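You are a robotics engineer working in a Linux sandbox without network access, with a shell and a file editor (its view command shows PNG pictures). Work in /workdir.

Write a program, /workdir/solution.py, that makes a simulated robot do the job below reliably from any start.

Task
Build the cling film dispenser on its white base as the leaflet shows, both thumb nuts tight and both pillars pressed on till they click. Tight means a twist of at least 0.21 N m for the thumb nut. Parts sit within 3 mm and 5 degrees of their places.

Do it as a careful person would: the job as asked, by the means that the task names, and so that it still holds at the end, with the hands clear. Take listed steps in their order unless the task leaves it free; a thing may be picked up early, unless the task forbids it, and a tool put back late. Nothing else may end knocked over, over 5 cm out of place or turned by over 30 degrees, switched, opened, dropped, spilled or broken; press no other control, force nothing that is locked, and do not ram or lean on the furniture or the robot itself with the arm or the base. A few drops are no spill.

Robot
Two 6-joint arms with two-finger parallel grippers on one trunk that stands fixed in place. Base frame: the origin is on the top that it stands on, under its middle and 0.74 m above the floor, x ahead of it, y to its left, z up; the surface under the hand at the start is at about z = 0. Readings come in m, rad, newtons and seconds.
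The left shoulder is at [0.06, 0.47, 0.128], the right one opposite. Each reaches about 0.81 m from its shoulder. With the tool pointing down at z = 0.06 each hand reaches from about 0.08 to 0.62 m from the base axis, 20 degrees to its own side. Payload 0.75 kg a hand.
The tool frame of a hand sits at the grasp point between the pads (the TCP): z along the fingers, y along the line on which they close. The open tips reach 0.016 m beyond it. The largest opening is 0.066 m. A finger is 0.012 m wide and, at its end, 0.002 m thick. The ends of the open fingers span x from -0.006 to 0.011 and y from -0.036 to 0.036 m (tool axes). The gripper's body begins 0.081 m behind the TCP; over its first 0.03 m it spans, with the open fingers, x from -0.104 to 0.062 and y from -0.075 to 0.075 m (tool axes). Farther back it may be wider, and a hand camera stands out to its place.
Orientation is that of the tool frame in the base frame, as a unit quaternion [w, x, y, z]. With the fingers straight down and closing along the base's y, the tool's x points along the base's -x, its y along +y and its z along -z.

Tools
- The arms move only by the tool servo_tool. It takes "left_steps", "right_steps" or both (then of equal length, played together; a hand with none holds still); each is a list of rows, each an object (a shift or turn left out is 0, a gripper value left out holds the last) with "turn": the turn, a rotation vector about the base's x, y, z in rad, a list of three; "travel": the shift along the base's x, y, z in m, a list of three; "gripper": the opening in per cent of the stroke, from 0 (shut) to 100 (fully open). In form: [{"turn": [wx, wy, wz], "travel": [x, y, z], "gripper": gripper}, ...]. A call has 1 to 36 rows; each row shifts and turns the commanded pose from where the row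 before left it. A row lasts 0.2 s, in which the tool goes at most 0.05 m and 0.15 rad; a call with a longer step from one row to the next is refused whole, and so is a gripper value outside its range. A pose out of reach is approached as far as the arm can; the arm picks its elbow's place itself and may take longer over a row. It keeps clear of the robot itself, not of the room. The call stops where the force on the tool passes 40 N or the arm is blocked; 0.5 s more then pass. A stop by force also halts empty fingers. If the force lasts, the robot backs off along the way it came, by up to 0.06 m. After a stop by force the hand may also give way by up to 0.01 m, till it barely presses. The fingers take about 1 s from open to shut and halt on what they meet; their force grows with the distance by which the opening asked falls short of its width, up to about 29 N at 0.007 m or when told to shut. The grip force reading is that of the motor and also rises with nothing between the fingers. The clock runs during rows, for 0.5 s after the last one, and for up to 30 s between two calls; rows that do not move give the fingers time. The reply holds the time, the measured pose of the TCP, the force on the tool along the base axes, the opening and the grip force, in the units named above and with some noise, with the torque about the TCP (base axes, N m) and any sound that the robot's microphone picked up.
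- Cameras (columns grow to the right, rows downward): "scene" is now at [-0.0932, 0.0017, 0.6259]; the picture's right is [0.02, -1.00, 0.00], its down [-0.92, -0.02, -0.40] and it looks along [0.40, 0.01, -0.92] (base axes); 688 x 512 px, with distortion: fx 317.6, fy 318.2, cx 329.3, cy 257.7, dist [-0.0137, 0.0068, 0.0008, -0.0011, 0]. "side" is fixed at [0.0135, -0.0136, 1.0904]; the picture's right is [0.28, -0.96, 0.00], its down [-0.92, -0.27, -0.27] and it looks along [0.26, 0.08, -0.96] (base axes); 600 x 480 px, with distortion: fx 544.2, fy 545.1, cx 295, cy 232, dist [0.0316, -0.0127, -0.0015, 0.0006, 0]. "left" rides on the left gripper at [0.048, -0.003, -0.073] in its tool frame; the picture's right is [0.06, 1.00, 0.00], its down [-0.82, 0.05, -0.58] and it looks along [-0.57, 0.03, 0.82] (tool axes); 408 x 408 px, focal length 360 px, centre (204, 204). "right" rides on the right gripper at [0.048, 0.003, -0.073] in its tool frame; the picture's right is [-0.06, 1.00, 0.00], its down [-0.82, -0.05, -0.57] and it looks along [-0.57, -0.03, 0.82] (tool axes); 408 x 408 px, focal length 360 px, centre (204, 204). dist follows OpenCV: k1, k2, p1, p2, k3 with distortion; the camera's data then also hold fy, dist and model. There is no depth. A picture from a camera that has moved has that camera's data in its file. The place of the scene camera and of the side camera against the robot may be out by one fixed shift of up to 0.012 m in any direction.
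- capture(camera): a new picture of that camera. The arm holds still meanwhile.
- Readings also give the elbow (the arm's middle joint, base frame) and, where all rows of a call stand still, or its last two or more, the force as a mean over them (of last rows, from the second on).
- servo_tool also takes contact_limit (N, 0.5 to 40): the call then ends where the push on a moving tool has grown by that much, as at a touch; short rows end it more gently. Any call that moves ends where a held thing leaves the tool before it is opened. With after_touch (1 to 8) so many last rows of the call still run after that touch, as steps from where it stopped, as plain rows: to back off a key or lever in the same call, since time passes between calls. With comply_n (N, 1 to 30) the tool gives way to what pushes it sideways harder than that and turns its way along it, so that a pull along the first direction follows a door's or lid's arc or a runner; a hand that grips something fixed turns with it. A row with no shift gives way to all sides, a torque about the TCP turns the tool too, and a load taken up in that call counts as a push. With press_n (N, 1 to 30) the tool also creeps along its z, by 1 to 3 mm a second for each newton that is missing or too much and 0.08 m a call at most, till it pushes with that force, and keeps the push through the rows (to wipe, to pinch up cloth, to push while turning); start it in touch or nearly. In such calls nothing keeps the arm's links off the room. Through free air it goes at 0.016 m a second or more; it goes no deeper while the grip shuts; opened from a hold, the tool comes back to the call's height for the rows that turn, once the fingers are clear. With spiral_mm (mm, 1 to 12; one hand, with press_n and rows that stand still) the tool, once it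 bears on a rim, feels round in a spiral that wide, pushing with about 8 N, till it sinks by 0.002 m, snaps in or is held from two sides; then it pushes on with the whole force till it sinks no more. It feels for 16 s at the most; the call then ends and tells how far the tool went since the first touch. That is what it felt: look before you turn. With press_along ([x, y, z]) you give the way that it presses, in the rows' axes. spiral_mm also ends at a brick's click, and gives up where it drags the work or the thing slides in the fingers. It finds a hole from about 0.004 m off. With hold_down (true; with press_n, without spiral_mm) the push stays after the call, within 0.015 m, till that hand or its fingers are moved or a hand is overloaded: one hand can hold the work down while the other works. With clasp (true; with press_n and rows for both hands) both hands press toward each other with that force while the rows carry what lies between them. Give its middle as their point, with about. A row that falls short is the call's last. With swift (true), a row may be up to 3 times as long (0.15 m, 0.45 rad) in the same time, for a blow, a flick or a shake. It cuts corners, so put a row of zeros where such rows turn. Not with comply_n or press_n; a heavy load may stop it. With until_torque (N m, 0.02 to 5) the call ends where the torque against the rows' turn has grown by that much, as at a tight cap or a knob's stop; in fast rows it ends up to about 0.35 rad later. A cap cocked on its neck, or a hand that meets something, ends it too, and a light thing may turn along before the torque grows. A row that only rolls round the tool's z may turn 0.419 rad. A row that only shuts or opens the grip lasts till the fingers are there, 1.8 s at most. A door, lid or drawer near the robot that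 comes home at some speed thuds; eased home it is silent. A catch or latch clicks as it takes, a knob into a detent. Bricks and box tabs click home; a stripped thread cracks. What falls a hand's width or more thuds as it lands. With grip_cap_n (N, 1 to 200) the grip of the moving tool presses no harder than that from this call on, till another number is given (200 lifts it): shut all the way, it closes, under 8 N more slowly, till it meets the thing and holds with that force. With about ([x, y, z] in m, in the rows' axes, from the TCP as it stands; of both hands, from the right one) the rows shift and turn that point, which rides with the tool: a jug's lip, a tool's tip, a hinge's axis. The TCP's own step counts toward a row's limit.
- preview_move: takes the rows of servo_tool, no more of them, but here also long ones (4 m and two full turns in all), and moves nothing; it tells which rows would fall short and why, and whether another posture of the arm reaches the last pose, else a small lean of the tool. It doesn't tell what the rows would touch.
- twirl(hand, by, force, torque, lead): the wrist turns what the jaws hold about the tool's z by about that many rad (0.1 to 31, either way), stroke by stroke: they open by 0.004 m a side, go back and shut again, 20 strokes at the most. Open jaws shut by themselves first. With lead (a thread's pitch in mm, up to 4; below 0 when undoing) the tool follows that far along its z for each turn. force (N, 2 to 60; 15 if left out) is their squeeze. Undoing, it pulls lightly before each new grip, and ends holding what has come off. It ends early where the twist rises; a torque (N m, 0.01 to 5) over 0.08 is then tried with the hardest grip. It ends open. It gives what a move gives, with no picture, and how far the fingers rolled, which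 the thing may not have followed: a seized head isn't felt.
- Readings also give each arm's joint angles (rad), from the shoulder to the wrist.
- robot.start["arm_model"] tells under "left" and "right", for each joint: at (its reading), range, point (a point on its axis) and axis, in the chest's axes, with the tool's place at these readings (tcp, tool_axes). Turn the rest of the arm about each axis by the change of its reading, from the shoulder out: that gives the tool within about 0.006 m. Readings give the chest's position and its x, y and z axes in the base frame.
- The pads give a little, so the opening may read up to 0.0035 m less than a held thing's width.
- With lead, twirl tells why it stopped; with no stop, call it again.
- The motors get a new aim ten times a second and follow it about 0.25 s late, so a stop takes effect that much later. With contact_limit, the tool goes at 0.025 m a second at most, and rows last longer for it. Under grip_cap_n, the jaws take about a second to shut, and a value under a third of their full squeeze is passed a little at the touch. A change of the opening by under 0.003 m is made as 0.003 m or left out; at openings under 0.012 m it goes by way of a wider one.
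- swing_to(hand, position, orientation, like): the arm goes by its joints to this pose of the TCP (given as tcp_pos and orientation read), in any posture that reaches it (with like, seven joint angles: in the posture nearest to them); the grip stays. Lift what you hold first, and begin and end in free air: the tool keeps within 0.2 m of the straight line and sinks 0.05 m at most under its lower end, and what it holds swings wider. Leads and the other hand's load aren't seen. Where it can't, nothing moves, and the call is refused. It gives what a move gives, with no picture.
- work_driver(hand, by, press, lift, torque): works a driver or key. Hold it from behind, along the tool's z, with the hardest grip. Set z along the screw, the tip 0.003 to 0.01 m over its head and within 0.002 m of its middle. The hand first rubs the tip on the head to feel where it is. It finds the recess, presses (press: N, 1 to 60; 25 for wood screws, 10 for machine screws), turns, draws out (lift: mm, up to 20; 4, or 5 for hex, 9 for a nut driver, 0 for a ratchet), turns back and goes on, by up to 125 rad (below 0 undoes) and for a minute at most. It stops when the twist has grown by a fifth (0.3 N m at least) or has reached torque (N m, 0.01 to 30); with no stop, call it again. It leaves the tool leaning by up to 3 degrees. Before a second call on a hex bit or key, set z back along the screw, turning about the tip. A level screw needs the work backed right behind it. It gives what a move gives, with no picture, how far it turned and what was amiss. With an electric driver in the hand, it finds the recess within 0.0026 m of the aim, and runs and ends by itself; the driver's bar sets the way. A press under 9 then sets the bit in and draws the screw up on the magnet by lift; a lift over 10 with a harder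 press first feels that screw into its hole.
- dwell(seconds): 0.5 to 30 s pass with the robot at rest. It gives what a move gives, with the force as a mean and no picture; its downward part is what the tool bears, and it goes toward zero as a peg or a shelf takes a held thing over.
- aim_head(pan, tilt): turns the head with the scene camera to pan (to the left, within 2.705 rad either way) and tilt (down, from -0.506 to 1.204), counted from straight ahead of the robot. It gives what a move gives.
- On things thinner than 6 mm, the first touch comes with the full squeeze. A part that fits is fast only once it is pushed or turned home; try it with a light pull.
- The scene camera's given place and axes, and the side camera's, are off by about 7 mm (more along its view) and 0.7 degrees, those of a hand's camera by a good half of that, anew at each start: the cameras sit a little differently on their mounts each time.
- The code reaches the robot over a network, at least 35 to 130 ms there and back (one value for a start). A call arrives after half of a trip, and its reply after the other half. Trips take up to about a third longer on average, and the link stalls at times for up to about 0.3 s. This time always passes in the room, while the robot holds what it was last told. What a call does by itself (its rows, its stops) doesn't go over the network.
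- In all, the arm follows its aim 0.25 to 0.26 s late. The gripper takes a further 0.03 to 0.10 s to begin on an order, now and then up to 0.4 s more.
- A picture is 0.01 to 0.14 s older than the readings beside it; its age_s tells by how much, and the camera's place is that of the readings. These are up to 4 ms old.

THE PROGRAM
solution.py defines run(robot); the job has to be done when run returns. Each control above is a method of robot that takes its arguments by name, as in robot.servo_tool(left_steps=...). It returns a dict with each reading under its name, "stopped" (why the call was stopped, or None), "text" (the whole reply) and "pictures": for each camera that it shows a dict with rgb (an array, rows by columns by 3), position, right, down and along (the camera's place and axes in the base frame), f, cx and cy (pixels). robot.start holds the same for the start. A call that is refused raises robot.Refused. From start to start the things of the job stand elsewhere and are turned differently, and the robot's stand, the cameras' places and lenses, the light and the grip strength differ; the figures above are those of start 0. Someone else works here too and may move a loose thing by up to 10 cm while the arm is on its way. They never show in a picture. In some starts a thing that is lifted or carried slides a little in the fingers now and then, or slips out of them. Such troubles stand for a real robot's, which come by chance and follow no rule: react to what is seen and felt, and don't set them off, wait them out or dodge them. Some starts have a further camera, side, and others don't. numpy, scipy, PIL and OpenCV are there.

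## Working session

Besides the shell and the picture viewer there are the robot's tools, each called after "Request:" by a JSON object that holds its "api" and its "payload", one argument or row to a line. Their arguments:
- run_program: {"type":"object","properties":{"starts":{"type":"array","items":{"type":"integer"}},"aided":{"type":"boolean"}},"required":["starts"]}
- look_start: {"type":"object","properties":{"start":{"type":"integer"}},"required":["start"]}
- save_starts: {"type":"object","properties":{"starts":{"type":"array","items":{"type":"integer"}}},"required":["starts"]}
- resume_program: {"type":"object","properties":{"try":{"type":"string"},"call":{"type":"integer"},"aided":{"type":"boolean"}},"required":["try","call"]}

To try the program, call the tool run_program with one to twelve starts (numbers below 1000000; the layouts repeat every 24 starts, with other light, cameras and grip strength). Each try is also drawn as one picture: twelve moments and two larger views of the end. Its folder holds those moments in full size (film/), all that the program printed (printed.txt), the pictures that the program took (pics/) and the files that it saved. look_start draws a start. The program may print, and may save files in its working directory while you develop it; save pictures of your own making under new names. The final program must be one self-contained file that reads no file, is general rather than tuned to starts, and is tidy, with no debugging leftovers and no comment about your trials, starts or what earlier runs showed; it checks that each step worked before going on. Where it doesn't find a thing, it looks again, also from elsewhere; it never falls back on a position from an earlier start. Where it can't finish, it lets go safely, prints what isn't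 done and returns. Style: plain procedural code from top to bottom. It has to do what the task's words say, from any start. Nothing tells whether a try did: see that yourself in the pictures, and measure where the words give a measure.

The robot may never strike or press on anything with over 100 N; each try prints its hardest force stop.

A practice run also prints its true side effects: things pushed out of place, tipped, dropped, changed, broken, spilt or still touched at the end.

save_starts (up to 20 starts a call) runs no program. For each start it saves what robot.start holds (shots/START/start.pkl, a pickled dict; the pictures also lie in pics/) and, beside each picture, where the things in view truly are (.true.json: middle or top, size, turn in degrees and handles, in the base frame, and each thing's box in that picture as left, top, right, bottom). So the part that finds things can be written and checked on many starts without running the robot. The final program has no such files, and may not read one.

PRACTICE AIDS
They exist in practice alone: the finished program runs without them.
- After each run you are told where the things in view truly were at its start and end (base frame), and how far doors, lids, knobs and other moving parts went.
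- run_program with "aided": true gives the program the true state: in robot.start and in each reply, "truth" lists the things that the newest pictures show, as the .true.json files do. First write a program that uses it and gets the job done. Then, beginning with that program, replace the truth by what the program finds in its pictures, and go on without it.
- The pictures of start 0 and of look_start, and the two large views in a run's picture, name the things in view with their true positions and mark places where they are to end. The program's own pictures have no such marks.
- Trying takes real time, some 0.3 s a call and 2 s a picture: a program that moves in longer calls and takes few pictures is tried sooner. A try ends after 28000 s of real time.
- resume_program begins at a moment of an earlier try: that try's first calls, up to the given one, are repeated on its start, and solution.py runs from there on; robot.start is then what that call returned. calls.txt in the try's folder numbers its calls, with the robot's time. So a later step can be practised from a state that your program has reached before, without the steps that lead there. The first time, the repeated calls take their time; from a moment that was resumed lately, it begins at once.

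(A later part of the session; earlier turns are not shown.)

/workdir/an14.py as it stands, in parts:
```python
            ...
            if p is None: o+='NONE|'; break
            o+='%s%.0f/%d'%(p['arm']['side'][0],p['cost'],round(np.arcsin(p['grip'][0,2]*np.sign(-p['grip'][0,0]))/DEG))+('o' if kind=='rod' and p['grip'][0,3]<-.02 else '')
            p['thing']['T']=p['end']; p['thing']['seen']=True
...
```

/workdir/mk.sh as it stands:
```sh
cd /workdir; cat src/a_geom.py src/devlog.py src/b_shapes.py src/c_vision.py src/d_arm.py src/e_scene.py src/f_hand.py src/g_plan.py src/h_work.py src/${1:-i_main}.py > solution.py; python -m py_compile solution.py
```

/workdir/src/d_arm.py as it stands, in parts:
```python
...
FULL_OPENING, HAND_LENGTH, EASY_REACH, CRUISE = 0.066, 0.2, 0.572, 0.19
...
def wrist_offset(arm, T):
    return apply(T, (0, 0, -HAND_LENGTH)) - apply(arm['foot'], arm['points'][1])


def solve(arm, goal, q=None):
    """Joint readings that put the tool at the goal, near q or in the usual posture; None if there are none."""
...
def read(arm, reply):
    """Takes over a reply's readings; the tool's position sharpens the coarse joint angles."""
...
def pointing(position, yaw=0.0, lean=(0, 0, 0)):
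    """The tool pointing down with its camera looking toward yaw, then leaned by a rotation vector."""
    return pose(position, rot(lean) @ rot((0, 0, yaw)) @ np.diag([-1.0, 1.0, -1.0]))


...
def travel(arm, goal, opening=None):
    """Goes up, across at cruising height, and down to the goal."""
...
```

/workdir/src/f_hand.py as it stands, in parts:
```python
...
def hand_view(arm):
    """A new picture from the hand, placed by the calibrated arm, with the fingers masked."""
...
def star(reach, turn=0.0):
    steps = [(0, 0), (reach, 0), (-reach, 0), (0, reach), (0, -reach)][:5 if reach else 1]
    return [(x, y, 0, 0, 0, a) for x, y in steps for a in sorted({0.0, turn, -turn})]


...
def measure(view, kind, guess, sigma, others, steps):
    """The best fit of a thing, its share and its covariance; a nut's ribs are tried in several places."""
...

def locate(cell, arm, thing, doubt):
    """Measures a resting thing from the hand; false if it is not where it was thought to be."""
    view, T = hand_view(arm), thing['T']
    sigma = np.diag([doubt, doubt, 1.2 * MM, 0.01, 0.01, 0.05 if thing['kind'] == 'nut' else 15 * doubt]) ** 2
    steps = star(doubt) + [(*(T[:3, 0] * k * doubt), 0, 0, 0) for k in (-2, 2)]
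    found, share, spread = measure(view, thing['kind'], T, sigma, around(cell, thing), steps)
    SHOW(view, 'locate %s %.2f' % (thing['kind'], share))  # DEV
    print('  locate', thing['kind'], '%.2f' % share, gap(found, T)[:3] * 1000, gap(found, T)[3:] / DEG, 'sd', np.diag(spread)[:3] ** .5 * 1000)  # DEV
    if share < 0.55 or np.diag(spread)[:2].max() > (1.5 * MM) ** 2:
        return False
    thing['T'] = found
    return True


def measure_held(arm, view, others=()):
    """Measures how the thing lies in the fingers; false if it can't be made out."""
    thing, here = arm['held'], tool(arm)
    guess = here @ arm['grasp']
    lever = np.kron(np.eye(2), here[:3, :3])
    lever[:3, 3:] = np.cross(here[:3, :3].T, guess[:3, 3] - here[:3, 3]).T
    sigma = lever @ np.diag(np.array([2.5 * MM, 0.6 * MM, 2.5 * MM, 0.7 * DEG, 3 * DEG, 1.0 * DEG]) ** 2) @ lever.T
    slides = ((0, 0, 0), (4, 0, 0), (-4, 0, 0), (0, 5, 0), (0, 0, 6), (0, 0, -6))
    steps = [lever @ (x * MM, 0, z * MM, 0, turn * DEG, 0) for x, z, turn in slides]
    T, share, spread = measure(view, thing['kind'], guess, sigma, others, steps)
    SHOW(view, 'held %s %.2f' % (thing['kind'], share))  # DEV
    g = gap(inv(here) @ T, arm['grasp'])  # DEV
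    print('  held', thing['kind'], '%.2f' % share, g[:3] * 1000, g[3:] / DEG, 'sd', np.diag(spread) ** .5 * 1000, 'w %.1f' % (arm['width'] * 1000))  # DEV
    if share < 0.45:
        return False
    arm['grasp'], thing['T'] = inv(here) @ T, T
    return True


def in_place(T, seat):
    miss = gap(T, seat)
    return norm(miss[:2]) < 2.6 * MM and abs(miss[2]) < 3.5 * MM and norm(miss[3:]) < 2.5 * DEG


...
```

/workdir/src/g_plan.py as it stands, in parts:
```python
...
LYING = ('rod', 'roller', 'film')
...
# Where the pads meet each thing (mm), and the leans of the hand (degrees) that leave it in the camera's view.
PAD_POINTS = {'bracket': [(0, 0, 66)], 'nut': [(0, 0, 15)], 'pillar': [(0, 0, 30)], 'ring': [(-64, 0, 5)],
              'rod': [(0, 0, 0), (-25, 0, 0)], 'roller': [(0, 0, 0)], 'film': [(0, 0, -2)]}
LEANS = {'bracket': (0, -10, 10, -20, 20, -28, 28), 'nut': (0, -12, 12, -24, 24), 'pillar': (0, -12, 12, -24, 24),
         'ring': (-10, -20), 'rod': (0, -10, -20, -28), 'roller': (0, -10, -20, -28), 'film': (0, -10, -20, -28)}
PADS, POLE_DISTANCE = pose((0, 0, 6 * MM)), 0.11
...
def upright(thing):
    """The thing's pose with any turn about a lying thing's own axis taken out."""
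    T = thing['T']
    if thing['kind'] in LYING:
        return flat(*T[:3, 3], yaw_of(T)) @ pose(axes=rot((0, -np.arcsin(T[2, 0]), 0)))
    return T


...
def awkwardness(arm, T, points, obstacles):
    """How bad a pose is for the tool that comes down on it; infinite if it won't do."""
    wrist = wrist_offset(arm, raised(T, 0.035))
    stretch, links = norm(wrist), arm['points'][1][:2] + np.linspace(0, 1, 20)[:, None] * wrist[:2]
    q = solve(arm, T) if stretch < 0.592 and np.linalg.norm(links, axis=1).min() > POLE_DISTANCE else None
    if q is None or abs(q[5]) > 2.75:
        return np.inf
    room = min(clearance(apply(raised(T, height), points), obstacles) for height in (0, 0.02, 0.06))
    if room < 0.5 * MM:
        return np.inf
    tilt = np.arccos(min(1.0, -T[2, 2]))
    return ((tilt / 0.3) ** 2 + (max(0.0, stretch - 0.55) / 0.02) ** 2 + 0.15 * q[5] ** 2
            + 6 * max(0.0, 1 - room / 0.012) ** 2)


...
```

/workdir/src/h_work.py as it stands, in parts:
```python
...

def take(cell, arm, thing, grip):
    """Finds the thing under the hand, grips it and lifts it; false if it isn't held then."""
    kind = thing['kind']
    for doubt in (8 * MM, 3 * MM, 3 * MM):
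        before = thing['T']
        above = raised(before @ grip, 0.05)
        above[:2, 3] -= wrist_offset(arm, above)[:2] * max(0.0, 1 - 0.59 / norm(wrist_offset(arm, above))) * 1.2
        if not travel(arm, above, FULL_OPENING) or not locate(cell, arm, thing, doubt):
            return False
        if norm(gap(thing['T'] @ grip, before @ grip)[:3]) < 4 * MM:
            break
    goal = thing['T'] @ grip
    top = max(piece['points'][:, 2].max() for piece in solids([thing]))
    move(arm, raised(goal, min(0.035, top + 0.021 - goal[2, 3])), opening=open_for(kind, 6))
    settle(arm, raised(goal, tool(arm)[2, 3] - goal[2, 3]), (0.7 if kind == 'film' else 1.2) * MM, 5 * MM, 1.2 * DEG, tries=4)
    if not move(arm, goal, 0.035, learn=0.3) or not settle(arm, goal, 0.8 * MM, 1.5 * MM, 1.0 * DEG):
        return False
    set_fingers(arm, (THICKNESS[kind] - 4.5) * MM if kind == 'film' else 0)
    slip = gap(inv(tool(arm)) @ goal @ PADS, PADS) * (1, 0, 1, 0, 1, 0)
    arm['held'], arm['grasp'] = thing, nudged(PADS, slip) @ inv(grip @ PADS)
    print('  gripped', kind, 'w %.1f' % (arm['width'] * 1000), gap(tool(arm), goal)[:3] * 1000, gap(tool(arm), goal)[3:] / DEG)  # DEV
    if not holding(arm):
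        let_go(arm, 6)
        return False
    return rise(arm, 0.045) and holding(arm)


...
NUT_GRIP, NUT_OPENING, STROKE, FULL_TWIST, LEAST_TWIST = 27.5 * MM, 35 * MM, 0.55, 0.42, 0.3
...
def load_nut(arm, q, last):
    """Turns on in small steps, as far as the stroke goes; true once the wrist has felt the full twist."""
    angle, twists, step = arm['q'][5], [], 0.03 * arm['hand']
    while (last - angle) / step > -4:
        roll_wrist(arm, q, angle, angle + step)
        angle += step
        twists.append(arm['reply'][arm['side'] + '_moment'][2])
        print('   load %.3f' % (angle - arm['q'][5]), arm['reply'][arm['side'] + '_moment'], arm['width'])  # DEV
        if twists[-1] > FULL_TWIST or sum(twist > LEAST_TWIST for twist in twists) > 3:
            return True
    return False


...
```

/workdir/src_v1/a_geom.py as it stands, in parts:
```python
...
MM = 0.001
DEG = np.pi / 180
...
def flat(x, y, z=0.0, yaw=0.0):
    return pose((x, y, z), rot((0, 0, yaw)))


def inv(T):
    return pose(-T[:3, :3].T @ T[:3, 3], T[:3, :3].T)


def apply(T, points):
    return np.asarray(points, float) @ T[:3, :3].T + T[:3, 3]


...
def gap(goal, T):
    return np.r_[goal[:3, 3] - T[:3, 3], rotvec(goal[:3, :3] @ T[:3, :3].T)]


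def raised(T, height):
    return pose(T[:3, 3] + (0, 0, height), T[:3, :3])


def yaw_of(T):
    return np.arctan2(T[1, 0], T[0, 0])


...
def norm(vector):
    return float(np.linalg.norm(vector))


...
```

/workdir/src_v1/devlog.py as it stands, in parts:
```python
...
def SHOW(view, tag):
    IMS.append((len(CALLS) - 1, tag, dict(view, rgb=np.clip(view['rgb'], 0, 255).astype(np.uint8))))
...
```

```bash
cd /workdir && python - <<'E'
def sub(p,a,b):
    s=open(p).read(); assert s.count(a)==1,(p,a,s.count(a)); open(p,'w').write(s.replace(a,b))
f='src/f_hand.py'
sub(f,'''def locate(cell, arm, thing, doubt):
    """Measures a resting thing from the hand; false if it is not where it was thought to be."""
    view, T = hand_view(arm), thing['T']
    sigma = np.diag([doubt, doubt, 1.2 * MM, 0.01, 0.01, 0.05 if thing['kind'] == 'nut' else 15 * doubt]) ** 2
    steps = star(doubt) + [(*(T[:3, 0] * k * doubt), 0, 0, 0) for k in (-2, 2)]
''','''def locate(cell, arm, thing, along, across):
    """Measures a resting thing whose place is in doubt by so much; false if it is not there."""
    view, T = hand_view(arm), thing['T']
    axes = np.kron(np.eye(2), flat(0, 0, 0, yaw_of(T))[:3, :3])
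    sigma = axes @ np.diag([along, across, 1.2 * MM, 0.007, 0.007, 0.05 if thing['kind'] == 'nut' else 15 * across]) ** 2 @ axes.T
    steps = [axes @ (x * along, y * across, 0, 0, 0, 0) for x, y, *_ in star(1) + [(2, 0), (-2, 0)]]
''')
sub(f,"np.diag(spread)[:2].max() > (1.5 * MM) ** 2","np.diag(spread)[:2].max() > (2.5 * MM) ** 2")
sub(f,'''    sigma = lever @ np.diag(np.array([2.5 * MM, 0.6 * MM, 2.5 * MM, 0.7 * DEG, 3 * DEG, 1.0 * DEG]) ** 2) @ lever.T
    slides = ((0, 0, 0), (4, 0, 0), (-4, 0, 0), (0, 5, 0), (0, 0, 6), (0, 0, -6))
    steps = [lever @ (x * MM, 0, z * MM, 0, turn * DEG, 0) for x, z, turn in slides]
    T, share, spread = measure(view, thing['kind'], guess, sigma, others, steps)
    SHOW(view, 'held %s %.2f' % (thing['kind'], share))  # DEV
    g = gap(inv(here) @ T, arm['grasp'])  # DEV
    print('  held', thing['kind'], '%.2f' % share, g[:3] * 1000, g[3:] / DEG, 'sd', np.diag(spread) ** .5 * 1000, 'w %.1f' % (arm['width'] * 1000))  # DEV
''','''    firm, loose = [lever @ np.diag([shift * MM, 0.6 * MM, shift * MM, 0.7 * DEG, turn * DEG, 1.0 * DEG]) ** 2 @ lever.T
                   for shift, turn in ((0.7, 0.7), (4, 5))]
    slides = ((0, 0, 0), (5, 0, 0), (-5, 0, 0), (0, 6, 0), (0, 0, 7), (0, 0, -7))
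    steps = [lever @ (x * MM, 0, z * MM, 0, turn * DEG, 0) for x, z, turn in slides]
    T, share, _ = measure(view, thing['kind'], guess, firm, others, steps[:1])
    SHOW(view, 'held %s %.2f' % (thing['kind'], share))  # DEV
    slid, slid_share, _ = measure(view, thing['kind'], guess, loose, others, steps)
    g, h = np.linalg.solve(lever, gap(T, guess)), np.linalg.solve(lever, gap(slid, guess))  # DEV
    print('  held', thing['kind'], '%.2f' % share, g[:3] * 1000, g[3:] / DEG, 'loose %.2f' % slid_share, h[:3] * 1000, h[3:] / DEG, 'w %.1f' % (arm['width'] * 1000))  # DEV
    if slid_share > share + 0.1 or (slid_share > share - 0.02 and norm(gap(slid, T)[:3]) > 3 * MM):
        T, share = slid, slid_share
        SHOW(view, 'slid %s %.2f' % (thing['kind'], share))  # DEV
        print('SLID')  # DEV
''')
sub(f,"abs(miss[2]) < 3.5 * MM","abs(miss[2]) < 4.2 * MM")
h='src/h_work.py'
sub(h,'''def take(cell, arm, thing, grip):
    """Finds the thing under the hand, grips it and lifts it; false if it isn't held then."""
    kind = thing['kind']
    for doubt in (8 * MM, 3 * MM, 3 * MM):
        before = thing['T']
        above = raised(before @ grip, 0.05)
        above[:2, 3] -= wrist_offset(arm, above)[:2] * max(0.0, 1 - 0.59 / norm(wrist_offset(arm, above))) * 1.2
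        if not travel(arm, above, FULL_OPENING) or not locate(cell, arm, thing, doubt):
            return False
        if norm(gap(thing['T'] @ grip, before @ grip)[:3]) < 4 * MM:
            break
    goal = thing['T'] @ grip
''','''def hover(arm, T):
    """Brings the open hand over this pose, or as near to there as it reaches."""
    above = raised(T, 0.05)
    wrist = wrist_offset(arm, above)
    above[:2, 3] -= 1.2 * wrist[:2] * max(0.0, 1 - 0.59 / norm(wrist))
    return travel(arm, above, FULL_OPENING)


def approach(cell, arm, thing, grip):
    """Measures the thing from right above its grip; a lying thing is first seen from nearer its end."""
    along = across = 8 * MM
    if thing['kind'] in LYING:
        if not hover(arm, upright(thing) @ pointing((0.03, 0, 0.05))) or not locate(cell, arm, thing, along, across):
            return False
        along, across = 0.5 * MM, 3 * MM
    for _ in range(3):
        before = thing['T'] @ grip
        if not hover(arm, before) or not locate(cell, arm, thing, along, across):
            return False
        if norm(gap(thing['T'] @ grip, before)[:3]) < 4 * MM:
            break
        along, across = min(along, 3 * MM), 3 * MM
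    return True


def take(cell, arm, thing, grip):
    """Finds the thing under the hand, grips it and lifts it; false if it isn't held then."""
    if not approach(cell, arm, thing, grip):
        return False
    kind, goal = thing['kind'], thing['T'] @ grip
''')
sub(h,"sum(twist > LEAST_TWIST for twist in twists) > 3","sum(twist > LEAST_TWIST for twist in twists) > 6")
g='src/g_plan.py'
sub(g,"'ring': [(-64, 0, 5)],","'ring': [(-64, 0, 5), (64, 0, 5)],")
sub(g,"'ring': (-10, -20),","'ring': (-8, 8, -16, 16, -24, 24),")
sub(g,"abs(q[5]) > 2.75","abs(q[5]) > 2.85")
sub(g,'''    return ((tilt / 0.3) ** 2 + (max(0.0, stretch - 0.55) / 0.02) ** 2 + 0.15 * q[5] ** 2
            + 6 * max(0.0, 1 - room / 0.012) ** 2)''','''    column = np.linalg.norm(apply(T, points)[:, :2] - links[0], axis=1).min()
    return ((tilt / 0.3) ** 2 + (max(0.0, stretch - 0.55) / 0.02) ** 2 + 0.15 * q[5] ** 2
            + 6 * max(0.0, 1 - room / 0.012) ** 2 + (max(0.0, 0.12 - column) / 0.018) ** 2)''')
sub('an14.py',"('o' if kind=='rod' and p['grip'][0,3]<-.02 else '')","('o' if (kind=='rod' and p['grip'][0,3]<-.02) or (kind=='ring' and p['grip'][0,3]>0) else '')")
E
bash mk.sh; (python an14.py $(seq 0 11) > /tmp/p1.txt 2>&1 &) ; python an14.py $(seq 12 23) > /tmp/p2.txt 2>&1; sleep 10; cat /tmp/p1.txt /tmp/p2.txt | cut -d'|' -f3,7-
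```

```text
nut l7/-24|rin r3/8|rol l0/0|rol l1/0|rod l3/0|rod l2/0|fil l0/0| 6s
nut r2/0>l4/0|rin r3/-8|rol l3/10|rol l2/10|rod l12/20o|rod l3/10|fil l5/20| 9s
nut l6/-24|rin r2/-8|rol l1/0|rol l1/0|rod l5/10|rod l2/0|fil l1/10| 6s
nut l4/-12|rin r3/-8|rol l1/0|rol l1/0|rod l4/10|rod l2/0|fil l1/0| 6s
nut l4/-12|rin r2/-8|rol l1/0|rol l1/0|rod l5/10|rod l5/0|fil l1/10| 6s
nut r2/0>l4/0|rin r2/-8|rol l0/0|rol l1/0|rod l4/0|rod l2/0|fil l0/0| 7s
nut l8/-24|rin r2/-8|rol l4/20|rol l2/10|rod l14/28|rod l4/10|fil l6/20| 6s
nut r2/0>l4/0|rin r2/-8|rol l1/0|rol l1/0|rod l4/10|rod l3/0|fil l1/0| 9s
nut l7/-24|rin r3/-8|rol l1/0|rol l1/0|rod l5/10|rod l2/0|fil l1/0| 6s
nut l6/-12|rin r3/-8|rol l0/0|rol l1/0|rod l4/10|rod l2/0|fil l1/0| 6s
nut l5/12|rin r3/8|rol l0/0|rol l1/0|rod l3/0|rod l2/0|fil l0/0| 6s
nut l4/-12|rin r2/-8|rol l0/0|rol l1/0|rod l4/10|rod l2/0|fil l0/0| 6s
nut r2/0>l4/0|rin r3/8|rol l1/10|rol l1/10|rod l8/20|rod l2/0|fil l3/10| 9s
nut r2/0>l4/0|rin r3/8|rol l1/0|rol l1/0|rod l5/10|rod l2/0|fil l1/0| 8s
nut l7/-24|rin r2/-8|rol l1/0|rol l1/0|rod l5/10|rod l2/0|fil l1/10| 7s
nut r2/0>l4/0|rin r2/-8|rol l1/0|rol l1/0|rod l5/10|rod l2/0|fil l1/0| 8s
nut r2/0>l4/0|rin r2/-8|rol l4/20|rol l3/10|rod l14/28|rod l4/10|fil l6/20| 9s
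nut r2/0>l4/0|rin r3/-8|rol l3/10|rol l2/10|rod l12/28|rod l3/10|fil l5/20| 9s
nut l7/-24|rin r2/-8|rol l4/20|rol l3/10|rod l15/28|rod l4/10|fil l6/20| 6s
nut r2/0>l4/0|rin r2/-8|rol l1/0|rol l1/0|rod l5/10|rod l2/0|fil l1/0| 8s
nut l6/12|rin r3/8|rol l0/0|rol l1/0|rod l3/0|rod l2/0|fil l1/0| 6s
nut l3/-12|rin r3/8|rol l1/0|rol l1/0|rod l5/10|rod l2/0|fil l1/10| 6s
nut l4/-12|rin r3/8|rol l0/0|rol l1/0|rod l3/0|rod l2/0|fil l0/0| 6s
nut r2/0>l4/0|rin r3/8|rol l1/0|rol l1/0|rod l5/10|rod l3/0|fil l1/0| 8s
```

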